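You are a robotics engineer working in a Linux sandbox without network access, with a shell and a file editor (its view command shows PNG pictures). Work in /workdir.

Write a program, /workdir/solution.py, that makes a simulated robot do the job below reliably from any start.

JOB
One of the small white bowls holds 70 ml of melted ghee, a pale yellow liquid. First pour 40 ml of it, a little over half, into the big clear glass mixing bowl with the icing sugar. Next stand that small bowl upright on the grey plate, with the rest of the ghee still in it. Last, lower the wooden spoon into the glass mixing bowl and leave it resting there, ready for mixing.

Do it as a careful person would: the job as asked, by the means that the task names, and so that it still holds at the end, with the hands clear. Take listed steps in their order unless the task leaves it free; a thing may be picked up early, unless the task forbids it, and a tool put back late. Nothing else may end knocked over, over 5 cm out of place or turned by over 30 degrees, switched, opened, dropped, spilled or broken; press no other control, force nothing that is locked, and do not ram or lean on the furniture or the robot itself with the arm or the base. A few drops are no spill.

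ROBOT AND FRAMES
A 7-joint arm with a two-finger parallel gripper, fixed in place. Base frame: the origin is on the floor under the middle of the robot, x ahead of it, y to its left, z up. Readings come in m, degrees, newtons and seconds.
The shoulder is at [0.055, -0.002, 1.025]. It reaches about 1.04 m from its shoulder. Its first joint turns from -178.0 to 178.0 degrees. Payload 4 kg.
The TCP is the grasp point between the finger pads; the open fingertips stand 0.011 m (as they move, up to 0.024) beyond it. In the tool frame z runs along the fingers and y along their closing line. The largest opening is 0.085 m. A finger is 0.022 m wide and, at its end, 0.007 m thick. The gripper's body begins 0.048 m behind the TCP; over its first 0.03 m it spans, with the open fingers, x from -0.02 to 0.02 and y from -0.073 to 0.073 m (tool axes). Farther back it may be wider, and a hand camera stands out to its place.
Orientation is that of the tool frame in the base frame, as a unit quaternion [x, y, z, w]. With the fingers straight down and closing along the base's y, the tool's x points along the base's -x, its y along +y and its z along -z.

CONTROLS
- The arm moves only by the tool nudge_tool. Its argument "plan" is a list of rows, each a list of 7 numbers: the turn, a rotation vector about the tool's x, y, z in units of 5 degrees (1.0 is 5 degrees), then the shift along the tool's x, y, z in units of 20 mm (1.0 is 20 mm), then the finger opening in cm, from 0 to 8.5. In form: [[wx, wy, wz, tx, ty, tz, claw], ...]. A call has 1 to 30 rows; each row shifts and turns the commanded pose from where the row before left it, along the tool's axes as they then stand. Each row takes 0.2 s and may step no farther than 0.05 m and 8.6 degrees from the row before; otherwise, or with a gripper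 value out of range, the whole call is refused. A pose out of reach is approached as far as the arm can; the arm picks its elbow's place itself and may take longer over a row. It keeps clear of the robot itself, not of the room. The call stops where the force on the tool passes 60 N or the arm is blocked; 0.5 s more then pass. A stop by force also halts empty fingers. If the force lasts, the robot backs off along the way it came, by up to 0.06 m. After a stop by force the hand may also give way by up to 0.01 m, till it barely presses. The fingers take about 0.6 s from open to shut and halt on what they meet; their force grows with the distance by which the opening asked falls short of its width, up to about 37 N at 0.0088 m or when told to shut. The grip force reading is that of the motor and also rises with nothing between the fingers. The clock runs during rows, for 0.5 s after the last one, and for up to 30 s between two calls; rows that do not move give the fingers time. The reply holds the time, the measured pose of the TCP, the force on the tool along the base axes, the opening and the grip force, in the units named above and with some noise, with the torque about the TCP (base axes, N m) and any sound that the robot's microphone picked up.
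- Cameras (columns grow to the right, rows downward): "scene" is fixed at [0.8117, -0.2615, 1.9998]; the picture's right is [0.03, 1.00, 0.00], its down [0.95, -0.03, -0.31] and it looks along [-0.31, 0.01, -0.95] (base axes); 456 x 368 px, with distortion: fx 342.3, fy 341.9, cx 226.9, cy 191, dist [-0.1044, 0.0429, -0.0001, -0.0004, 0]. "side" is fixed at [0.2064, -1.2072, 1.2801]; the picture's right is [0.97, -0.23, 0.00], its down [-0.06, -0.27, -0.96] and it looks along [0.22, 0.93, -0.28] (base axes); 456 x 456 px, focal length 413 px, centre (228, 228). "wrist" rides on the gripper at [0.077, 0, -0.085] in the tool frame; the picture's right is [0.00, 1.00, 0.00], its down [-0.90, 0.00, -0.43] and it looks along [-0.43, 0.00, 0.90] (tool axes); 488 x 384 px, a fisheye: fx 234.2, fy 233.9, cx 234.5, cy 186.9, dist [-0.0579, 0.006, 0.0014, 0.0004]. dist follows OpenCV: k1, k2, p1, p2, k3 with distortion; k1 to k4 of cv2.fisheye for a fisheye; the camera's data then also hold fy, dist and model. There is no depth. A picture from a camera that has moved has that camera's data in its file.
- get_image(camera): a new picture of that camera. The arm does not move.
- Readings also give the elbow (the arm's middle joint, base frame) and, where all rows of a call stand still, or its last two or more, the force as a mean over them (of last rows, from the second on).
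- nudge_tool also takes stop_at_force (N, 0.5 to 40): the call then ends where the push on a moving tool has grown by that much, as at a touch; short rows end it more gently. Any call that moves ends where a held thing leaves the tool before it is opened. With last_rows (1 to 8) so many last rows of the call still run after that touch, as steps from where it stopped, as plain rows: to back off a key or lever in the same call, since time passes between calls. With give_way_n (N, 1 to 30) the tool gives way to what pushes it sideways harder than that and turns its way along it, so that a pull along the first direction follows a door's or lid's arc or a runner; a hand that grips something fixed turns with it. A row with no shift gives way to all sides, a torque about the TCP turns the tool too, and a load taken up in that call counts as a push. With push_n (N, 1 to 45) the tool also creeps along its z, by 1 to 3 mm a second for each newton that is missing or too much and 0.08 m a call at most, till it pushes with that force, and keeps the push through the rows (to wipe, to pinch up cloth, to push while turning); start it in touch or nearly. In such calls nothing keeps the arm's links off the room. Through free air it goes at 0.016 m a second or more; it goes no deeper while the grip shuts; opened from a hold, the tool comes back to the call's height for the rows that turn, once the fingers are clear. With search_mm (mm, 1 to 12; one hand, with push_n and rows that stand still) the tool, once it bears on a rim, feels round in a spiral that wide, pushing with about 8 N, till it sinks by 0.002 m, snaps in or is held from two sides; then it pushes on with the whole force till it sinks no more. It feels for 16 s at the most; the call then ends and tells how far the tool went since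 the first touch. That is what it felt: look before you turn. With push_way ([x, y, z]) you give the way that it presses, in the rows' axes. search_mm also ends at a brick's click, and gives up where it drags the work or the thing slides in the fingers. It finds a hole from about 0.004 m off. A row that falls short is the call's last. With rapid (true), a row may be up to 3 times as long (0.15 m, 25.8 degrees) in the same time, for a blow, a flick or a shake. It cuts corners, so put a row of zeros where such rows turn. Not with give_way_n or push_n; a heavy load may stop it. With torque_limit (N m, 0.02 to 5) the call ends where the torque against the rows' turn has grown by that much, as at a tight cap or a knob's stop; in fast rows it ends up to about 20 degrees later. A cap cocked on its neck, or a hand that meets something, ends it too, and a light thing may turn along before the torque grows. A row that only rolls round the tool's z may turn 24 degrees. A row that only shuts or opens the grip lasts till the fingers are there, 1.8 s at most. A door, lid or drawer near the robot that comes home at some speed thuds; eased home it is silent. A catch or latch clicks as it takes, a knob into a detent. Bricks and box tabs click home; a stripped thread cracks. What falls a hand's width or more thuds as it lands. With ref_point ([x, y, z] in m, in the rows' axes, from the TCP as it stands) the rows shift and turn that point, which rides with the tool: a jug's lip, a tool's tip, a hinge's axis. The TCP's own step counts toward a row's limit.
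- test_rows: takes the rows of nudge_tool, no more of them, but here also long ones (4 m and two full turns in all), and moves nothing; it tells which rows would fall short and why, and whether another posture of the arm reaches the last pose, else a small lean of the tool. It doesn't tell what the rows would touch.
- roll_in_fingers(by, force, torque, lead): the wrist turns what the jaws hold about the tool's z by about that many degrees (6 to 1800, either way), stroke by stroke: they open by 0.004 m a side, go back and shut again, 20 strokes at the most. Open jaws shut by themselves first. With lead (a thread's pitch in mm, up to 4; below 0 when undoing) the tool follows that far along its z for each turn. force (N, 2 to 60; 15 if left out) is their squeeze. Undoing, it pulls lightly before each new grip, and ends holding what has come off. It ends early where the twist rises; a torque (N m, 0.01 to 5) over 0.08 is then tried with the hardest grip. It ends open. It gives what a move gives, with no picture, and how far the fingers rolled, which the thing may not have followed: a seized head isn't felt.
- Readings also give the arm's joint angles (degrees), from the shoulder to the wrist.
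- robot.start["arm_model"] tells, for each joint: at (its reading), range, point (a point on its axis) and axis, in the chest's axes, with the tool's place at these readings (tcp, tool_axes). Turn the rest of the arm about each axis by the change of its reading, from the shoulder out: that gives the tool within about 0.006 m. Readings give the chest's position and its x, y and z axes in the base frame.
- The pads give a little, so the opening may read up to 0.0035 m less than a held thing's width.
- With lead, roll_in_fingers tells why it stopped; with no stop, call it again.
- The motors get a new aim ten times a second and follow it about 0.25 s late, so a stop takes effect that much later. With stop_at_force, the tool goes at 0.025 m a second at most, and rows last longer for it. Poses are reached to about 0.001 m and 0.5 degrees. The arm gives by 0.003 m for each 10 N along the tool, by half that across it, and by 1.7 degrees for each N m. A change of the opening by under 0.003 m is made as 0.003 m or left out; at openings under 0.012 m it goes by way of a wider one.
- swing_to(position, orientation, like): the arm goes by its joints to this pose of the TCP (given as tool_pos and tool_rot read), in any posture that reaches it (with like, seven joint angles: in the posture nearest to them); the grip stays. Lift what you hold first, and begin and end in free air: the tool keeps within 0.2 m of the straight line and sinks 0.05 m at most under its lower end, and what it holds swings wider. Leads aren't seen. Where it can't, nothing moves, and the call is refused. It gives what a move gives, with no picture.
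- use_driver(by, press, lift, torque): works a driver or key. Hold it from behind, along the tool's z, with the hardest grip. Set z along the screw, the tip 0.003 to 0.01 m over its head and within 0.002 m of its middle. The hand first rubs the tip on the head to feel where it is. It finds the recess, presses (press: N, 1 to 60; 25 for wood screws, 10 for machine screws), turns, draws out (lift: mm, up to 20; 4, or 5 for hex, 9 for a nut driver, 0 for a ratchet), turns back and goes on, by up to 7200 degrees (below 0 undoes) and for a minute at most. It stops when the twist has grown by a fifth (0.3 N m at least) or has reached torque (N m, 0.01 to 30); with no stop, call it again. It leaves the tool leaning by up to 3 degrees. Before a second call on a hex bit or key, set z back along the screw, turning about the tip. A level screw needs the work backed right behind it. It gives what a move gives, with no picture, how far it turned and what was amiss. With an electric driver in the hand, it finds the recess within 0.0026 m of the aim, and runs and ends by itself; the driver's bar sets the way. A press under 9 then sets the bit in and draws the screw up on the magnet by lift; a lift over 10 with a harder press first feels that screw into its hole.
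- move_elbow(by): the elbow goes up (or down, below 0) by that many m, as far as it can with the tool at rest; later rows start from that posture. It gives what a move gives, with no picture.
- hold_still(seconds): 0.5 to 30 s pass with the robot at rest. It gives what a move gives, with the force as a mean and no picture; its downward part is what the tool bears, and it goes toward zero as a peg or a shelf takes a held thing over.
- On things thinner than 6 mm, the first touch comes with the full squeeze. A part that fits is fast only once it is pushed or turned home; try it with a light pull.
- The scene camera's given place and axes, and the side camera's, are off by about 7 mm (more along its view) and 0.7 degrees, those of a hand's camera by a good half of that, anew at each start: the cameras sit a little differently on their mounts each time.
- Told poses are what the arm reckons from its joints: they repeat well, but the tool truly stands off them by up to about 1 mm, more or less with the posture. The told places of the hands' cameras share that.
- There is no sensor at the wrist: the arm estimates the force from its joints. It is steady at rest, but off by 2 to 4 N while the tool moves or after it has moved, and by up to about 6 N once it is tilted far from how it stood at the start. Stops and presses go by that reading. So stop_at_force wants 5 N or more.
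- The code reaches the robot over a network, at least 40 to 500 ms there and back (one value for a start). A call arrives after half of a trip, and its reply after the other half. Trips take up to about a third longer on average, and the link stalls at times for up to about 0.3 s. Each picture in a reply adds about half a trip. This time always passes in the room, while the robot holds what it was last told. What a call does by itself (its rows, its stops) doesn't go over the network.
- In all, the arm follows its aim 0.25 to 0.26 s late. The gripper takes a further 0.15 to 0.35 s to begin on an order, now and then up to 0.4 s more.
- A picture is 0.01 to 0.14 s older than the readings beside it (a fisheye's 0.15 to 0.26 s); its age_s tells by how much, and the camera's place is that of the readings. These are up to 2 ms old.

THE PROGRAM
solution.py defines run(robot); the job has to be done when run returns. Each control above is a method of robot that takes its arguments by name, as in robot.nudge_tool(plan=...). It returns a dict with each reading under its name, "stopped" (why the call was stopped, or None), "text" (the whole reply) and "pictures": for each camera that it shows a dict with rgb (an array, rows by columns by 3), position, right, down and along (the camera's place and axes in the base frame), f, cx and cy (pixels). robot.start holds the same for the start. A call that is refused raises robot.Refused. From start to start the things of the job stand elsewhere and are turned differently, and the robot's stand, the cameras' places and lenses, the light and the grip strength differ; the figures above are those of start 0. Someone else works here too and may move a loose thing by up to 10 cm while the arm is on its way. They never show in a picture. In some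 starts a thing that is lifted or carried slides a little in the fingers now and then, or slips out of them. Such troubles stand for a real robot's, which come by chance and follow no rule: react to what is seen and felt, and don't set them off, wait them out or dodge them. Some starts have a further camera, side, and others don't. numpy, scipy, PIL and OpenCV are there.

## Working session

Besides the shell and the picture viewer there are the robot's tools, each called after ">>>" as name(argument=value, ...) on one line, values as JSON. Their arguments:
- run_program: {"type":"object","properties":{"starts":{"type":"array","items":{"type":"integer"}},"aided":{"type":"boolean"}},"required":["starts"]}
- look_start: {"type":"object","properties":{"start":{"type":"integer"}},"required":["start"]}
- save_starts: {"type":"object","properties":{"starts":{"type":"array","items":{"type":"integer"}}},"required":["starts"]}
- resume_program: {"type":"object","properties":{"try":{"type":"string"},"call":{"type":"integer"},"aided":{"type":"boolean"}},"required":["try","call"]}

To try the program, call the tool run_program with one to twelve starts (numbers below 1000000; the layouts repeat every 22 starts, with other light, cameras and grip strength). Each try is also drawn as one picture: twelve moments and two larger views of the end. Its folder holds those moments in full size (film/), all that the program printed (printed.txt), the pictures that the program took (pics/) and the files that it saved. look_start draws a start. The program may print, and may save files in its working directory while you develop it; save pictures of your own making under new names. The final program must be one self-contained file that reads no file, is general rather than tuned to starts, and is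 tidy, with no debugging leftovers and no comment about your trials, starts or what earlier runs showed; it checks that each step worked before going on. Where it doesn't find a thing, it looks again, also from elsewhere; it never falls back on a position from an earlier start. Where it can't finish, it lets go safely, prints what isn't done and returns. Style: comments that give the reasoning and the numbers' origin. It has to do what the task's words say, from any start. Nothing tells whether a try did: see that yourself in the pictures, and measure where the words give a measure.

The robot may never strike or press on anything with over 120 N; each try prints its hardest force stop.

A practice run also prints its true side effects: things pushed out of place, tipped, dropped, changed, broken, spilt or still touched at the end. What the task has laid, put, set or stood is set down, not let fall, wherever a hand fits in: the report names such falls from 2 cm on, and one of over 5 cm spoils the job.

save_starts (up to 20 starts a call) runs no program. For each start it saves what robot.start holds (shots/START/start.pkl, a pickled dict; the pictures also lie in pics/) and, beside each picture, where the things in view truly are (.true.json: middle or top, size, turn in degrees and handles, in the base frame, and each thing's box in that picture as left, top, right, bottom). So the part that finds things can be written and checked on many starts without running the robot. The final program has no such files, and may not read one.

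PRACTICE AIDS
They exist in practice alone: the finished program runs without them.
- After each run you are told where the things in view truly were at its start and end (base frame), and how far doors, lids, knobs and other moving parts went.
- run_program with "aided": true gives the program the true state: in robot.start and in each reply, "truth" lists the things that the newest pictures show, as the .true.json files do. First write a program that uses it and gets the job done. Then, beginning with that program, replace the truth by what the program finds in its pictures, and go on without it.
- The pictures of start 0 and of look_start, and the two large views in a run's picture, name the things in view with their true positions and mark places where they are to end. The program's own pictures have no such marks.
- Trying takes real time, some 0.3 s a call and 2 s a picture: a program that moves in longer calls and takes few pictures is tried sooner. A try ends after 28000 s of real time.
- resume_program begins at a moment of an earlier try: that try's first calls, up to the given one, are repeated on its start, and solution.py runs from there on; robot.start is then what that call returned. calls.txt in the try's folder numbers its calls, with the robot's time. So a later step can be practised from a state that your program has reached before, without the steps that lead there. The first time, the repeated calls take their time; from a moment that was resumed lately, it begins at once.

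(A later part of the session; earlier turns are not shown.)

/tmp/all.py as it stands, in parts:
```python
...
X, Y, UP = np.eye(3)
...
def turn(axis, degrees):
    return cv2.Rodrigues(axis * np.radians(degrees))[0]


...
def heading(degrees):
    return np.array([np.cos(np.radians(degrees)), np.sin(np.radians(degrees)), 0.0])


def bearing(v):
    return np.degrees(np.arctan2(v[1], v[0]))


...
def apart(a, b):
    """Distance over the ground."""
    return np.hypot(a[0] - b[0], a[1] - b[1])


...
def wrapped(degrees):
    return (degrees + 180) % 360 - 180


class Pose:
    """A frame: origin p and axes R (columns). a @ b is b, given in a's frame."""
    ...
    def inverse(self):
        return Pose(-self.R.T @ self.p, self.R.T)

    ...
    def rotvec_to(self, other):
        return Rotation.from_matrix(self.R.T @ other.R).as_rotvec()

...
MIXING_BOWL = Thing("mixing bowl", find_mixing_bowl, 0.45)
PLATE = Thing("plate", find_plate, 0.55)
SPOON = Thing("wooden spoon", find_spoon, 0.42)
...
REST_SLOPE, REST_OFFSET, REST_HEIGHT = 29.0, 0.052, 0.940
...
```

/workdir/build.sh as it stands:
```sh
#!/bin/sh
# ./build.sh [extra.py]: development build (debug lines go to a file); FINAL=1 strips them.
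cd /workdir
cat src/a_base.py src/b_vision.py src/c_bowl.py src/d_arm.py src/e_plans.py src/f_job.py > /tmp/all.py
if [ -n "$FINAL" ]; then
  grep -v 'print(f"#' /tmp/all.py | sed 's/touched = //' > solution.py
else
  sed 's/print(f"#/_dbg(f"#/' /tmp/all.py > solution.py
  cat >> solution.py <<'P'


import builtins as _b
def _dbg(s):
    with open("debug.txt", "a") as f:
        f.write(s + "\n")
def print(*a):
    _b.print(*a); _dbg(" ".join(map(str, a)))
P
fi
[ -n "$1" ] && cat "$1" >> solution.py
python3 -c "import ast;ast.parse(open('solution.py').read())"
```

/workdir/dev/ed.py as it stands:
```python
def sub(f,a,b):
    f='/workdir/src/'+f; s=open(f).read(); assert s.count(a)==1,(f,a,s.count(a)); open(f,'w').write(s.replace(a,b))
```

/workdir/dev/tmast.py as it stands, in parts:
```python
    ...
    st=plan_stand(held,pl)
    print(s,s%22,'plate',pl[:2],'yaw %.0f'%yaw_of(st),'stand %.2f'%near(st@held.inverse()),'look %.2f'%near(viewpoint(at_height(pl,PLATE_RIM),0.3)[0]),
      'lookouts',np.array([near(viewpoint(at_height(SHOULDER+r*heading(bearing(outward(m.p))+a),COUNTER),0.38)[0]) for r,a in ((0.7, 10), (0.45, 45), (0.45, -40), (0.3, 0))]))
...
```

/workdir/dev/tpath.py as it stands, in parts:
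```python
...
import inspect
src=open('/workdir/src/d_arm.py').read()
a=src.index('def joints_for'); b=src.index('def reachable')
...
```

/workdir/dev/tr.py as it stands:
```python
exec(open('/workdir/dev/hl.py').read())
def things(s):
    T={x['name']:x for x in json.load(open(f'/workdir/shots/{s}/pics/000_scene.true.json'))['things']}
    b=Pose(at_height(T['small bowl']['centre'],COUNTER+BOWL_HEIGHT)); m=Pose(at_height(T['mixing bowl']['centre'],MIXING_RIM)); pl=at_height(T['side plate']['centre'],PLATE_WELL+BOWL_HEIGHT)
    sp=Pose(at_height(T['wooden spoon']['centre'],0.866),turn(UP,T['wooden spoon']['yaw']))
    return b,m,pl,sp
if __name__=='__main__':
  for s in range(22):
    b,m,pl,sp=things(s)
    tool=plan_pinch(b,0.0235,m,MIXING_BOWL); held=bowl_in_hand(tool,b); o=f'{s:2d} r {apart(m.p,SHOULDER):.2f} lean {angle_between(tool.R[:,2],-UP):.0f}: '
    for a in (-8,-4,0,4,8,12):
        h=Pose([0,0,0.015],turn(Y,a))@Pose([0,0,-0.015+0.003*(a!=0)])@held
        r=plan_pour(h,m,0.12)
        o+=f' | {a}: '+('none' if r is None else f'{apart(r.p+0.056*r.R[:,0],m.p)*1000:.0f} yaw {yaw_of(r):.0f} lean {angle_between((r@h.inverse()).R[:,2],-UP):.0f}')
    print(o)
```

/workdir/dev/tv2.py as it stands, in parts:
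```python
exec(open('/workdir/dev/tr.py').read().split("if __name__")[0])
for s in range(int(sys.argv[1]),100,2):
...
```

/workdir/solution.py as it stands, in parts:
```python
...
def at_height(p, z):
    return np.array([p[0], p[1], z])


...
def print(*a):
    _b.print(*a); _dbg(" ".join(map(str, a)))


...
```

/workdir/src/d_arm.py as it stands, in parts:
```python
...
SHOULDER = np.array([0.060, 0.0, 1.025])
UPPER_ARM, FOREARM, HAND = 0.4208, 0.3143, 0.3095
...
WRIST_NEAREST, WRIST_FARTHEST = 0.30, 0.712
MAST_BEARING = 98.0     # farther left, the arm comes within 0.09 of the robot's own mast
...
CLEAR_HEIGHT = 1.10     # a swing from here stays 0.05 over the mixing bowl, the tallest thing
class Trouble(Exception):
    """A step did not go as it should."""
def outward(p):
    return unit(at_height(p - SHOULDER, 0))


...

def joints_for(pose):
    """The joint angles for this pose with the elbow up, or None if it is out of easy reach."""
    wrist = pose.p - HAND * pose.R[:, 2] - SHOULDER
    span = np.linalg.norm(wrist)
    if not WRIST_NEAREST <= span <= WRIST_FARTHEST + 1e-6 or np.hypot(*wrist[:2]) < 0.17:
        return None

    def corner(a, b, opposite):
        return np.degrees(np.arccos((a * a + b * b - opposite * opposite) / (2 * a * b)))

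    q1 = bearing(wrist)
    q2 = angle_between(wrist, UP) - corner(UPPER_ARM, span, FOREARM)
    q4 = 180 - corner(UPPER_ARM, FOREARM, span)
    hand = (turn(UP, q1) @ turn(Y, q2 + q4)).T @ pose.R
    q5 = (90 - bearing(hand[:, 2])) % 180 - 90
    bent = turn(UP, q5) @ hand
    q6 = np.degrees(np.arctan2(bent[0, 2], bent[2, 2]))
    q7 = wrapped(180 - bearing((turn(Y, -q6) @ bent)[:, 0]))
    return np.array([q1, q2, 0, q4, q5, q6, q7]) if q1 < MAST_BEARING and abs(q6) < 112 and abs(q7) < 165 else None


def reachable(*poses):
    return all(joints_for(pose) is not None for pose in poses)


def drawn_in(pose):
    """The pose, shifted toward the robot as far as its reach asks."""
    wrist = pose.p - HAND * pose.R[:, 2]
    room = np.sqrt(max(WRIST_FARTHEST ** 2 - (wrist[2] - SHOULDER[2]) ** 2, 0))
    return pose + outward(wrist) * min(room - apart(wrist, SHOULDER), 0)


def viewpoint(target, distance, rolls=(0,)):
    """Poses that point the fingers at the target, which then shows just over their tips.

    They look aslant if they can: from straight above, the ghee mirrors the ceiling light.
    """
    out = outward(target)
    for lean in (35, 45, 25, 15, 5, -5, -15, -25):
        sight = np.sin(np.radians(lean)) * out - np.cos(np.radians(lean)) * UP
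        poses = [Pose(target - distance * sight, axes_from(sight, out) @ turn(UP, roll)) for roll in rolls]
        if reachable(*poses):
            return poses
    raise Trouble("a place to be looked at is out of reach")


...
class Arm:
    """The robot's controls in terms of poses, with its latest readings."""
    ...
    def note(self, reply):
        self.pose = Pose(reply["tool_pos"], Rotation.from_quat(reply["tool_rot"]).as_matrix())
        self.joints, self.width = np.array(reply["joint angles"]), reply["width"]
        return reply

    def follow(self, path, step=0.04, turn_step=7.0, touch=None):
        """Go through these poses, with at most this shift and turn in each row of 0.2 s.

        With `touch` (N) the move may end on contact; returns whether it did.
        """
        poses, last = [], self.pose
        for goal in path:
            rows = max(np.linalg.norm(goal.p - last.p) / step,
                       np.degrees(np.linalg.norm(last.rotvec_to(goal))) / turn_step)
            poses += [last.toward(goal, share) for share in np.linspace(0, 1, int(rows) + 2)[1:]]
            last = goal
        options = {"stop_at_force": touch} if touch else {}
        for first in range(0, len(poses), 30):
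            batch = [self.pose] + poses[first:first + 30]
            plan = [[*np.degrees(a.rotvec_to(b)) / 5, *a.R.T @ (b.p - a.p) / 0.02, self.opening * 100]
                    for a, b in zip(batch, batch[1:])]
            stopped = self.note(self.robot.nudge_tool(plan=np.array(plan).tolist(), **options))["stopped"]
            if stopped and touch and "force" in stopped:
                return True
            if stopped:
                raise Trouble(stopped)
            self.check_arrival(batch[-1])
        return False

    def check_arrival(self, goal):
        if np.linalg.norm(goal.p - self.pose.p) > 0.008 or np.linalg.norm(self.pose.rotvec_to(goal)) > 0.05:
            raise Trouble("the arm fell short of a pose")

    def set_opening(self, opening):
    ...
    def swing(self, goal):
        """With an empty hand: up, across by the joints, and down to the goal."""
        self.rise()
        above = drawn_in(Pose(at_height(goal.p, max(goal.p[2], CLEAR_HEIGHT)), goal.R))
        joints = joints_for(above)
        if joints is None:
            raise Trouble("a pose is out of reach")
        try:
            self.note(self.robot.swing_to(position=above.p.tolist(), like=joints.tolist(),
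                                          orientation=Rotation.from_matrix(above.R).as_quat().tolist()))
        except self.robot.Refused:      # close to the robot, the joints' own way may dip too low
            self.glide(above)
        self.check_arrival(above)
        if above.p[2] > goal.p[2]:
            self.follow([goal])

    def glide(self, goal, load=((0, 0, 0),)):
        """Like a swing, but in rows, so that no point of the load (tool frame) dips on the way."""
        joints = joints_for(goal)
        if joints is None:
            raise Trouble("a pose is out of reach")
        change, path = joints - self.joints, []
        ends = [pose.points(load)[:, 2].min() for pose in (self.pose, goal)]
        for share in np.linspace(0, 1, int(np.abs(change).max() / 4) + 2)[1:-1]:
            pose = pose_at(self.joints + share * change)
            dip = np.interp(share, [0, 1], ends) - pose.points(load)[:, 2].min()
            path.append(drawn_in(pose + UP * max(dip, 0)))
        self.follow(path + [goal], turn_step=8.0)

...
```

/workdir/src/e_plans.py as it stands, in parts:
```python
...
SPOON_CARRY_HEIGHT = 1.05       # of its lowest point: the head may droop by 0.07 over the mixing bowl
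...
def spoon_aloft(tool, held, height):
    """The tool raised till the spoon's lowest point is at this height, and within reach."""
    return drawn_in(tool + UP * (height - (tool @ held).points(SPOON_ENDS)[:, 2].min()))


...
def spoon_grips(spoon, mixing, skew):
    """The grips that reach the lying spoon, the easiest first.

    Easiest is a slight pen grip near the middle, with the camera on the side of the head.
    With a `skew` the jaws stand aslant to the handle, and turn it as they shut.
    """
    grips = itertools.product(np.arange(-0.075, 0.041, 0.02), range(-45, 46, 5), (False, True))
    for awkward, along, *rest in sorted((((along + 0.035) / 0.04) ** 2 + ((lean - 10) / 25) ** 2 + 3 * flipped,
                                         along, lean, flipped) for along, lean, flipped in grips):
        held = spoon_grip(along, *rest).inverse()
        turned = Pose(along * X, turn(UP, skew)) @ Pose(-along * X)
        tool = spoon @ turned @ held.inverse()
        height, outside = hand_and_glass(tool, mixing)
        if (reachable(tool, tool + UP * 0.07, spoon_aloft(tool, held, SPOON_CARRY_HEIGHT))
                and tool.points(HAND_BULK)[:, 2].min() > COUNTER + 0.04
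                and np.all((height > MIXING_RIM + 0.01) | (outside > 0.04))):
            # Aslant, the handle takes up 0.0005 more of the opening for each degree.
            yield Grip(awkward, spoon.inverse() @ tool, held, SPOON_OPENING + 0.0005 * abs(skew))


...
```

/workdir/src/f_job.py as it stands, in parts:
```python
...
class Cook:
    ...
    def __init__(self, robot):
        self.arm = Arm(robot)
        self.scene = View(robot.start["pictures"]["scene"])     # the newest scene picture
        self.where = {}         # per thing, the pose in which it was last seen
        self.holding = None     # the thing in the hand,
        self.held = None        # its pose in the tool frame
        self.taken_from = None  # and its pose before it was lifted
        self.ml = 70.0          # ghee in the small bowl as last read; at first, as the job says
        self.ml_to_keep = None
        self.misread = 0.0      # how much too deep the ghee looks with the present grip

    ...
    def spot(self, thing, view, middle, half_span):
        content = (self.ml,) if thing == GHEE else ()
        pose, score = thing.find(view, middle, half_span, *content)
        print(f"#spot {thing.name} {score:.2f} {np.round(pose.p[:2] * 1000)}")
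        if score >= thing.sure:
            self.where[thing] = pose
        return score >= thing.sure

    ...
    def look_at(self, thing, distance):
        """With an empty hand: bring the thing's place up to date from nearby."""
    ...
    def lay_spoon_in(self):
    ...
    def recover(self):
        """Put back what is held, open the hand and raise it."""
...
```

```bash
cd /workdir/dev; cat > e3.py <<'EOF'
from ed import *
sub('d_arm.py','''def joints_for(pose):
    """The joint angles for this pose with the elbow up, or None if it is out of easy reach."""
    wrist = pose.p - HAND * pose.R[:, 2] - SHOULDER
    span = np.linalg.norm(wrist)
    if not WRIST_NEAREST <= span <= WRIST_FARTHEST + 1e-6 or np.hypot(*wrist[:2]) < 0.17:
        return None

    def corner(a, b, opposite):
        return np.degrees(np.arccos((a * a + b * b - opposite * opposite) / (2 * a * b)))
''','''def wrist_of(pose):
    """From the shoulder to the wrist."""
    return pose.p - HAND * pose.R[:, 2] - SHOULDER


def joints_for(pose):
    """The joint angles for this pose, with the elbow up."""
    wrist = wrist_of(pose)
    span = np.linalg.norm(wrist)

    def corner(a, b, opposite):
        return np.degrees(np.arccos(np.clip((a * a + b * b - opposite * opposite) / (2 * a * b), -1, 1)))
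''')
sub('d_arm.py','''    return np.array([q1, q2, 0, q4, q5, q6, q7]) if q1 < MAST_BEARING and abs(q6) < 112 and abs(q7) < 165 else None


def reachable(*poses):
    return all(joints_for(pose) is not None for pose in poses)


def drawn_in(pose):
    """The pose, shifted toward the robot as far as its reach asks."""
    wrist = pose.p - HAND * pose.R[:, 2]
    room = np.sqrt(max(WRIST_FARTHEST ** 2 - (wrist[2] - SHOULDER[2]) ** 2, 0))
    return pose + outward(wrist) * min(room - apart(wrist, SHOULDER), 0)
''','''    return np.array([q1, q2, 0, q4, q5, q6, q7])


def reachable(*poses):
    """With room for later corrections: the last two joints stop at 117 and 175 degrees."""
    for pose in poses:
        wrist = wrist_of(pose)
        if not WRIST_NEAREST <= np.linalg.norm(wrist) <= WRIST_FARTHEST + 1e-6 or np.hypot(*wrist[:2]) < 0.17:
            return False
        q1, *_, q6, q7 = joints_for(pose)
        if q1 > MAST_BEARING or abs(q6) > 112 or abs(q7) > 165:
            return False
    return True


def drawn_in(pose):
    """The pose, shifted toward the robot as far as its reach asks."""
    wrist = wrist_of(pose)
    room = np.sqrt(max(WRIST_FARTHEST ** 2 - wrist[2] ** 2, 0))
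    return pose + outward(SHOULDER + wrist) * min(room - np.hypot(*wrist[:2]), 0)
''')
sub('d_arm.py','''            self.check_arrival(batch[-1])
        return False

    def check_arrival(self, goal):
        if np.linalg.norm(goal.p - self.pose.p) > 0.008 or np.linalg.norm(self.pose.rotvec_to(goal)) > 0.05:
            raise Trouble("the arm fell short of a pose")
''','''            if not self.is_at(batch[-1]):
                raise Trouble("the arm fell short of a pose")
        return False

    def is_at(self, goal):
        return np.linalg.norm(goal.p - self.pose.p) < 0.008 and np.linalg.norm(self.pose.rotvec_to(goal)) < 0.05
''')
sub('d_arm.py','''        joints = joints_for(above)
        if joints is None:
            raise Trouble("a pose is out of reach")
        try:
            self.note(self.robot.swing_to(position=above.p.tolist(), like=joints.tolist(),
                                          orientation=Rotation.from_matrix(above.R).as_quat().tolist()))
        except self.robot.Refused:      # close to the robot, the joints' own way may dip too low
            self.glide(above)
        self.check_arrival(above)
''','''        with contextlib.suppress(self.robot.Refused):
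            reply = self.note(self.robot.swing_to(position=above.p.tolist(), like=joints_for(above).tolist(),
                                                  orientation=Rotation.from_matrix(above.R).as_quat().tolist()))
            if "force" in (reply["stopped"] or ""):
                raise Trouble(reply["stopped"])
        if not self.is_at(above):       # close to the robot's body a swing may be refused or cut short
            self.glide(above)
''')
sub('d_arm.py','''        joints = joints_for(goal)
        if joints is None:
            raise Trouble("a pose is out of reach")
        change, path = joints - self.joints, []
''','''        change, path = joints_for(goal) - self.joints, []
''')
EOF
python3 e3.py; grep -n "joints_for\|check_arrival" ../src/*.py
cat > mock.py <<'EOF'
exec(open('/workdir/dev/tr.py').read().split("if __name__")[0])
import builtins
src=open('/workdir/src/f_job.py').read()
exec('\n'.join(l for l in src.split('\n') if 'print(f"#' not in l))
class Refused(Exception): pass
class Mock:
    Refused=Refused
    def __init__(s,pose):
        s.pose=pose; s.q=joints_for(pose); s.w=0.085; s.notes=[]; s.spoon=None; s.held=None
        s.start=s.reply(); s.start['pictures']={'scene':None}
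    def reply(s): return {'tool_pos':s.pose.p,'tool_rot':Rotation.from_matrix(s.pose.R).as_quat(),'joint angles':s.q,'width':s.w,'stopped':None}
    def goto(s,pose,jump=False):
        q=joints_for(pose); w=wrist_of(pose); n=np.linalg.norm(w)
        if not jump:
            # the branch nearest to the present one
            alts=[q,q*[1,1,1,1,1,-1,1]+[0,0,0,0,180,0,180],q*[1,1,1,1,1,-1,1]+[0,0,0,0,-180,0,180]]
            alts=[np.r_[a[:6],s.q[6]+wrapped(a[6]-s.q[6])] for a in alts]
            q=min(alts,key=lambda a:np.abs(a-s.q).max())
            if np.abs(q-s.q).max()>35: s.notes.append('jump%d'%np.abs(q-s.q).argmax())
        if n>0.728: s.notes.append('far')
        if q[3]>145: s.notes.append('near')
        if abs(q[5])>117: s.notes.append('q6')
        if abs(q[6])>175: s.notes.append('q7')
        if abs(q[4])>175: s.notes.append('q5')
        if q[0]>103: s.notes.append('mast')
        s.pose,s.q=pose,q
        if s.held is not None: s.spoon=pose@s.held
    def swing_to(s,position,orientation,like):
        s.goto(Pose(position,Rotation.from_quat(orientation).as_matrix()),True); return s.reply()
    def hold_still(s,seconds): return s.reply()
    def nudge_tool(s,plan,stop_at_force=None):
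        for r in plan:
            r=np.array(r); assert np.linalg.norm(r[:3])*5<=8.6 and np.linalg.norm(r[3:6])*0.02<=0.05
            p=s.pose@Pose(r[3:6]*0.02,Rotation.from_rotvec(np.radians(r[:3]*5)).as_matrix())
            if stop_at_force and s.held is not None:
                sp=p@s.held
                if sp.p[2]<(REST_HEIGHT if apart(sp.p,s.mix.p)<0.14 else 0.866): return {**s.reply(),'stopped':'force'}
            s.goto(p)
            s.w=max(r[6]/100,0.012)
            if r[6]==0 and s.held is None:
                h=s.pose.inverse()@s.spoon; sk=np.degrees(np.arcsin(h.R[1,0]))
                if abs(sk)>3:
                    s.notes.append('skew')
                    t=-h.p[1]/h.R[1,0]; piv=s.spoon.p+t*s.spoon.R[:,0]
                    s.spoon=min((Pose(piv,turn(UP,a))@Pose(-piv)@s.spoon for a in (sk,-sk)),key=lambda c:abs(c.R[:,0]@s.pose.R[:,1]))
                s.held=s.pose.inverse()@s.spoon
            if r[6]>0: s.held=None
        return s.reply()
View=lambda *a:None
Arm.hand_view=lambda s:None
Arm.scene_view=lambda s:None
class C(Cook):
    def noisy(s,p,sd=0.003,a=1.0): return Pose(p.p+[*s.rng.normal(size=2)*sd,0],turn(UP,s.rng.normal()*a)@p.R)
    def spot(s,thing,view,middle,half):
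        s.where[thing]=s.noisy({SPOON:s.r.spoon,MIXING_BOWL:s.r.mix}[thing],0.005 if thing==MIXING_BOWL else 0.003); return True
    def see_lying_spoon(s,e): return s.noisy(s.r.spoon,0.0005,0.3)
    def spoon_is_in(s):
        s.arm.opening=0.085; s.look_at(MIXING_BOWL,0.3); return apart(s.r.spoon.p,s.r.mix.p)<0.09
def once(layout,seed,move,dyaw):
    rng=np.random.default_rng(seed); b,m,pl,sp=things(layout)
    sp=Pose(sp.p+move*rng.uniform(0.3,1)*heading(rng.uniform(0,360)),turn(UP,rng.uniform(-1,1)*dyaw)@sp.R)
    r=Mock(viewpoint(m.p,0.3)[0]); r.spoon,r.mix=sp,m
    c=C(r); c.r,c.rng=r,rng; c.where[PLATE]=Pose(pl); c.where[MIXING_BOWL]=m
    tr=[]
    for i in range(4):
        try:
            if i: c.recover()
            c.lay_spoon_in(); break
        except Trouble as t: tr.append(str(t))
    return sp,sorted(set(r.notes)),tr
if __name__=='__main__':
    part,n,move,dyaw=int(sys.argv[1]),int(sys.argv[2]),float(sys.argv[3]),float(sys.argv[4])
    P=print; print=lambda *a:None
    for L in range(part,22,2):
        for seed in range(n):
            sp,notes,tr=once(L,seed,move,dyaw)
            if notes or tr: P(L,seed,sp.p[:2]*1000,'yaw %.0f'%bearing(sp.R[:,0]),notes,len(tr),set(tr),flush=True)
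EOF
time (python3 mock.py 0 12 0.0 0 > /tmp/m0.txt & python3 mock.py 1 12 0.0 0 > /tmp/m1.txt; wait); cat /tmp/m0.txt /tmp/m1.txt
```

```text
../src/d_arm.py:34:def joints_for(pose):
../src/d_arm.py:59:        q1, *_, q6, q7 = joints_for(pose)
../src/d_arm.py:163:            reply = self.note(self.robot.swing_to(position=above.p.tolist(), like=joints_for(above).tolist(),
../src/d_arm.py:174:        change, path = joints_for(goal) - self.joints, []
real	1m5.303s
user	1m50.536s
sys	0m0.113s
```

```bash
cd /workdir/dev; time (python3 mock.py 0 70 0.1 30 > /tmp/m0.txt & python3 mock.py 1 70 0.1 30 > /tmp/m1.txt; wait); cat /tmp/m0.txt /tmp/m1.txt | cut -c1-200
```

```text
6 41 [ 273.9 -769.2] yaw 49 ['skew'] 0 set()
10 8 [ 356.7 -102.2] yaw 170 ['q6'] 0 set()
10 12 [ 348.9 -113.6] yaw 162 ['q6'] 0 set()
10 34 [ 325.  -119.8] yaw 166 ['q6'] 0 set()
10 46 [386.6 -54.4] yaw 167 ['q6'] 0 set()
10 54 [ 258.7 -103.3] yaw 156 ['q6'] 0 set()
10 59 [ 336.7 -161.2] yaw 158 ['q6'] 0 set()
10 63 [ 373.1 -101.4] yaw 163 ['q6'] 0 set()
12 6 [ 241.6 -490.6] yaw 47 ['q6'] 0 set()
16 41 [ 298.9 -747.2] yaw -138 ['skew'] 0 set()
16 43 [ 360.8 -630.5] yaw -145 ['skew'] 0 set()
16 55 [ 348.7 -715.1] yaw -133 ['skew'] 0 set()
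16 59 [ 320.7 -714.2] yaw -139 ['skew'] 0 set()
16 66 [ 254.7 -739.6] yaw -142 ['skew'] 0 set()
18 4 [203.2  55.2] yaw 90 [] 4 {'no grip brings the spoon into the mixing bowl'}
18 21 [232.4   9.7] yaw 74 ['q6'] 0 set()
18 45 [230.   49.5] yaw 77 ['q6'] 0 set()
20 0 [ 102.8 -157. ] yaw 179 ['q6'] 0 set()
20 1 [ 174.7 -251.2] yaw -174 ['q6'] 0 set()
20 12 [ 156.9 -246.6] yaw -172 ['q6'] 0 set()
20 17 [ 159.3 -155.4] yaw -150 ['q6'] 0 set()
20 22 [ 129.4 -178.2] yaw -178 ['q6'] 0 set()
20 25 [ 153.3 -230.9] yaw -170 ['q6'] 0 set()
20 41 [ 122.9 -327.2] yaw -175 ['q6'] 0 set()
20 43 [ 184.8 -210.5] yaw 178 ['q6'] 0 set()
20 51 [  78.3 -141.1] yaw -168 ['skew'] 0 set()
20 59 [ 144.7 -294.2] yaw -176 ['q6'] 0 set()
20 60 [ 163.9 -222.1] yaw -180 ['q6'] 0 set()
20 63 [ 181.1 -234.4] yaw -171 ['q6'] 0 set()
5 0 [ 239.8 -280. ] yaw 48 ['q6'] 0 set()
5 9 [ 228.2 -265.5] yaw 82 ['q6'] 0 set()
5 13 [ 304.6 -425.4] yaw 95 ['q6'] 0 set()
5 16 [ 185.8 -324.6] yaw 52 ['q6'] 0 set()
5 20 [ 200.9 -342. ] yaw 53 ['q6'] 0 set()
5 22 [ 266.4 -301.2] yaw 51 ['q6'] 0 set()
5 25 [ 290.3 -353.9] yaw 59 ['q6'] 0 set()
5 27 [ 218.2 -281.4] yaw 53 ['q6'] 0 set()
5 30 [ 207. -334.] yaw 52 ['q6'] 0 set()
5 43 [ 321.8 -333.5] yaw 47 ['q6'] 0 set()
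5 44 [ 247.  -315.5] yaw 70 ['q6'] 0 set()
5 60 [ 300.9 -345.1] yaw 49 ['q6'] 0 set()
5 61 [ 256.7 -409.7] yaw 86 ['q6'] 0 set()
7 0 [330.8  83. ] yaw -108 ['q6'] 0 set()
7 26 [346.3  73.1] yaw -106 ['q6'] 0 set()
7 51 [306.3  98.9] yaw -95 ['q6'] 0 set()
15 0 [ 288.8 -653. ] yaw 20 ['skew'] 0 set()
15 1 [ 360.7 -747.2] yaw 27 ['skew'] 0 set()
15 5 [ 328.7 -807.7] yaw 49 ['skew'] 0 set()
15 8 [ 350.7 -731.2] yaw 37 ['skew'] 0 set()
15 12 [ 342.9 -742.6] yaw 29 ['skew'] 0 set()
15 13 [ 353.6 -798.4] yaw 67 ['skew'] 0 set()
15 15 [ 329.5 -798.9] yaw 39 ['skew'] 0 set()
15 16 [ 234.8 -697.6] yaw 24 ['skew'] 0 set()
15 18 [ 286.2 -783.7] yaw 35 ['skew'] 0 set()
15 19 [ 351.1 -753.7] yaw 34 ['skew'] 0 set()
15 20 [ 249.9 -715. ] yaw 25 ['skew'] 0 set()
15 22 [ 315.4 -674.2] yaw 23 ['skew'] 0 set()
15 23 [ 248.5 -788. ] yaw 26 ['skew'] 0 set()
15 25 [ 339.3 -726.9] yaw 31 ['skew'] 0 set()
15 26 [ 304.3 -662.9] yaw 22 ['skew'] 0 set()
15 28 [ 365.2 -786.3] yaw 64 ['skew'] 0 set()
15 30 [ 256. -707.] yaw 24 ['skew'] 0 set()
15 32 [ 261.  -745.1] yaw 41 ['skew'] 0 set()
15 34 [ 319.  -748.8] yaw 33 ['skew'] 0 set()
15 37 [ 256.2 -794.4] yaw 22 ['skew'] 0 set()
15 39 [ 234.9 -742.9] yaw 26 ['skew'] 0 set()
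15 41 [ 308.9 -823.2] yaw 26 [] 4 {'the spoon is out of reach'}
15 43 [ 370.8 -706.5] yaw 19 ['skew'] 0 set()
15 46 [ 380.6 -683.4] yaw 34 ['skew'] 0 set()
15 47 [ 299.9 -808.9] yaw 46 ['skew'] 0 set()
15 49 [ 251.8 -757.6] yaw 42 ['skew'] 0 set()
15 50 [ 340.7 -800.6] yaw 51 ['skew'] 0 set()
15 53 [ 292.  -757.2] yaw 38 ['skew'] 0 set()
15 54 [ 252.7 -732.3] yaw 23 ['skew'] 0 set()
15 55 [ 358.7 -791.1] yaw 31 [] 4 {'the spoon is out of reach'}
15 58 [ 335.6 -762.4] yaw 33 ['skew'] 0 set()
15 59 [ 330.7 -790.2] yaw 25 [] 4 {'the spoon is out of reach'}
15 60 [ 349.9 -718.1] yaw 21 ['skew'] 0 set()
15 63 [ 367.1 -730.4] yaw 30 ['skew'] 0 set()
15 64 [ 203. -741.] yaw 22 ['skew'] 0 set()
15 65 [ 264.9 -730.8] yaw 40 ['skew'] 0 set()
15 66 [ 264.7 -815.6] yaw 22 [] 4 {'the spoon is out of reach'}
15 68 [ 335.  -779.1] yaw 58 ['skew'] 0 set()
19 2 [ 283.5 -555.9] yaw -70 ['jump4', 'jump6'] 0 set()
19 3 [ 301.  -566.1] yaw -71 ['jump6'] 0 set()
19 10 [ 323.5 -508.5] yaw -69 ['jump6'] 0 set()
19 14 [ 241.4 -534.4] yaw -77 ['jump6'] 0 set()
19 21 [ 231.4 -654.3] yaw -76 ['jump4', 'jump6', 'q5', 'q7'] 0 set()
19 38 [ 298.1 -538. ] yaw -76 ['jump6'] 0 set()
19 42 [ 220.  -570.5] yaw -67 ['jump6'] 0 set()
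19 45 [ 229.  -614.5] yaw -73 ['jump4', 'jump6', 'q5', 'q7'] 0 set()
19 56 [ 378.4 -593.4] yaw -60 ['jump6'] 0 set()
19 57 [ 221.6 -586.6] yaw -69 ['jump6'] 0 set()
21 41 [ 314.9 -653.2] yaw -156 ['skew'] 0 set()
21 55 [ 364.7 -621.1] yaw -151 ['skew'] 0 set()
21 66 [ 270.7 -645.6] yaw -160 ['skew'] 0 set()
real	5m11.907s
user	9m38.984s
sys	0m0.191s
```

```bash
cd /workdir/dev; cat > mock2.py <<'EOF'
exec(open('/workdir/dev/mock.py').read().split("if __name__=='__main__':\n    part")[0])
P=print; print=lambda *a:None
og=Arm.glide
def g(s,goal,load=((0,0,0),)):
    r=s.robot; log=[]; o=r.goto
    def gt(p,jump=False):
        o(p,jump); log.append((*r.q,*p.p*1000))
    r.goto=gt; og(s,goal,load); r.goto=o
    L=np.array(log); P('  from',L[0],'\n  worst',L[np.abs(L[:,5]).argmax()],'\n  to  ',L[-1])
Arm.glide=g
for L,seed in ((10,8),(10,54),(12,6),(18,21),(20,0),(20,41),(5,0),(5,13),(7,0),(19,21),(19,3)):
    sp,notes,tr=once(L,seed,0.1,30); P(L,seed,notes)
EOF
python3 mock2.py
```

```text
  from [ -15.6   25.2    0.    74.3    2.1  104.6    9.7  406.1 -108.1 1071.7] 
  worst [ -12.2   38.     0.    29.8   -7.2  118.1  102.6  572.8  -75.9 1169.1] 
  to   [ -10.8   39.5    0.    29.1  -10.3  109.9  143.2  626.5  -54.7 1159. ]
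10 8 ['q6']
  from [ -25.6   17.2    0.    88.6    0.9  103.5    5.7  306.8 -123.2 1071.5] 
  worst [ -12.3   34.5    0.    36.     0.5  117.5  116.   539.5 -106.8 1169.9] 
  to   [  -6.6   39.     0.    29.1    0.3  110.9  163.1  617.7  -65.9 1159.8]
10 54 ['q6']
  from [ -83.2   47.     0.    35.5  -20.2  112.3  121.7  221.7 -522.9 1071. ] 
  worst [ -83.2   47.     0.    35.5  -20.2  112.3  121.7  221.7 -522.9 1071. ] 
  to   [ -37.7   45.2    0.    29.1  -16.7   74.   -77.3  713.8 -397.  1155.4]
12 6 ['q6']
  from [  37.7   -0.5    0.   112.8   18.3   96.9 -143.4  231.6   10.7 1070.9] 
  worst [  14.6   23.5    0.    58.2  -20.4  121.2  -43.8  381.   179.  1187.8] 
  to   [ -14.3   54.7    0.    33.7  -63.   109.1   97.8  667.3  113.6 1141.5]
18 21 ['q6']
  from [ -31.6    5.8    0.   104.9   15.3   99.2 -149.3  176.  -165.8 1074.4] 
  worst [ -73.6   32.1    0.    33.7   -5.   117.3  -69.4  222.5 -466.  1202.4] 
  to   [ -95.6   39.6    0.    29.1  -14.9  100.4  -25.    78.1 -620.4 1168.8]
20 0 ['q6']
  from [ -47.2   19.3    0.    86.8   24.7   96.3 -129.1  190.6 -330.3 1075.6] 
  worst [ -75.8   35.8    0.    29.7    1.3  117.2  -67.2  181.  -503.4 1187.3] 
  to   [ -95.4   39.6    0.    29.1  -14.9  100.4  -25.1   79.9 -620.4 1168.8]
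20 41 ['q6']
  from [ -87.5   25.4    0.    81.3  -25.5  102.6  135.1  204.9 -332.1 1073.2] 
  worst [ -41.5   37.1    0.    29.1  -11.7  119.    52.1  478.9 -297.7 1183.9] 
  to   [  -9.4   38.5    0.    29.1   -0.   101.3    0.   663.7 -100.1 1169.8]
5 0 ['q6']
  from [ -64.    43.3    0.    39.8   -5.8  110.4  154.5  317.8 -462.  1069.9] 
  worst [ -64.    43.3    0.    39.8   -5.8  110.4  154.5  317.8 -462.  1069.9] 
  to   [ -13.9   43.8    0.    29.1  -25.1   88.4  -69.9  753.7  -36.8 1155.5]
5 13 ['q6']
  from [  40.3   21.1    0.    85.3   17.2  103.  -145.7  350.2  128.9 1072.2] 
  worst [  22.3   35.7    0.    33.4    6.6  117.3  -49.8  538.4  162.4 1173. ] 
  to   [  12.6   39.1    0.    29.1   -0.   105.7    0.   635.7  128.6 1160. ]
7 0 ['q6']
  from [ -74.3   20.     0.    90.9  177.2  -25.7 -178.5  241.7 -624.  1083.4] 
  worst [ -37.9   40.9    0.    29.1  -12.5   94.5  -25.2  614.9 -347.3 1159.2] 
  to   [ -37.9   40.9    0.    29.1  -12.5   94.5  -25.2  614.9 -347.3 1159.2]
19 21 ['jump4', 'jump6', 'q5', 'q7']
  from [ -62.8   13.5    0.    98.9    9.3   29.4  -15.4  303.4 -527.5 1072.9] 
  worst [ -38.5   40.9    0.    29.1  -12.6   94.5  -25.1  611.1 -353.1 1159.2] 
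  to   [ -38.5   40.9    0.    29.1  -12.6   94.5  -25.1  611.1 -353.1 1159.2]
19 3 ['jump6']
```

```bash
cd /workdir/dev; cat > e4.py <<'EOF'
from ed import *
sub('d_arm.py','''def viewpoint(target''','''def overhead(pose):
    """The pose, raised clear of all things on the worktop."""
    return drawn_in(pose + UP * max(CLEAR_HEIGHT - pose.p[2], 0))


def viewpoint(target''')
sub('d_arm.py','above = drawn_in(Pose(at_height(goal.p, max(goal.p[2], CLEAR_HEIGHT)), goal.R))','above = overhead(goal)')
sub('e_plans.py','reachable(tool, tool + UP * 0.07, spoon_aloft(tool, held, SPOON_CARRY_HEIGHT))\n                and tool','reachable(tool, tool + UP * 0.07, overhead(tool), spoon_aloft(tool, held, SPOON_CARRY_HEIGHT))\n                and tool')
EOF
python3 e4.py; (python3 mock.py 0 10 0.0 0 > /tmp/m0.txt & python3 mock.py 1 10 0.0 0 > /tmp/m1.txt; wait); cat /tmp/m0.txt /tmp/m1.txt; cd ..; ./build.sh; sed -n '/def rise/,/def hand_view/p' solution.py
```

```text
    def rise(self, height=CLEAR_HEIGHT):
        if self.pose.p[2] < height - 0.002:
            heights = np.linspace(self.pose.p[2], height, 4)[1:]
            self.follow([drawn_in(Pose(at_height(self.pose.p, z), self.pose.R)) for z in heights])

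    def swing(self, goal):
        """With an empty hand: up, across by the joints, and down to the goal."""
        self.rise()
        above = overhead(goal)
        with contextlib.suppress(self.robot.Refused):
            reply = self.note(self.robot.swing_to(position=above.p.tolist(), like=joints_for(above).tolist(),
                                                  orientation=Rotation.from_matrix(above.R).as_quat().tolist()))
            if "force" in (reply["stopped"] or ""):
                raise Trouble(reply["stopped"])
        if not self.is_at(above):       # close to the robot's body a swing may be refused or cut short
            self.glide(above)
        if above.p[2] > goal.p[2]:
            self.follow([goal])

    def glide(self, goal, load=((0, 0, 0),)):
        """Like a swing, but in rows, so that no point of the load (tool frame) dips on the way."""
        change, path = joints_for(goal) - self.joints, []
        ends = [pose.points(load)[:, 2].min() for pose in (self.pose, goal)]
        for share in np.linspace(0, 1, int(np.abs(change).max() / 4) + 2)[1:-1]:
            pose = pose_at(self.joints + share * change)
            dip = np.interp(share, [0, 1], ends) - pose.points(load)[:, 2].min()
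            path.append(drawn_in(pose + UP * max(dip, 0)))
        self.follow(path + [goal], turn_step=8.0)

    def hand_view(self):
```

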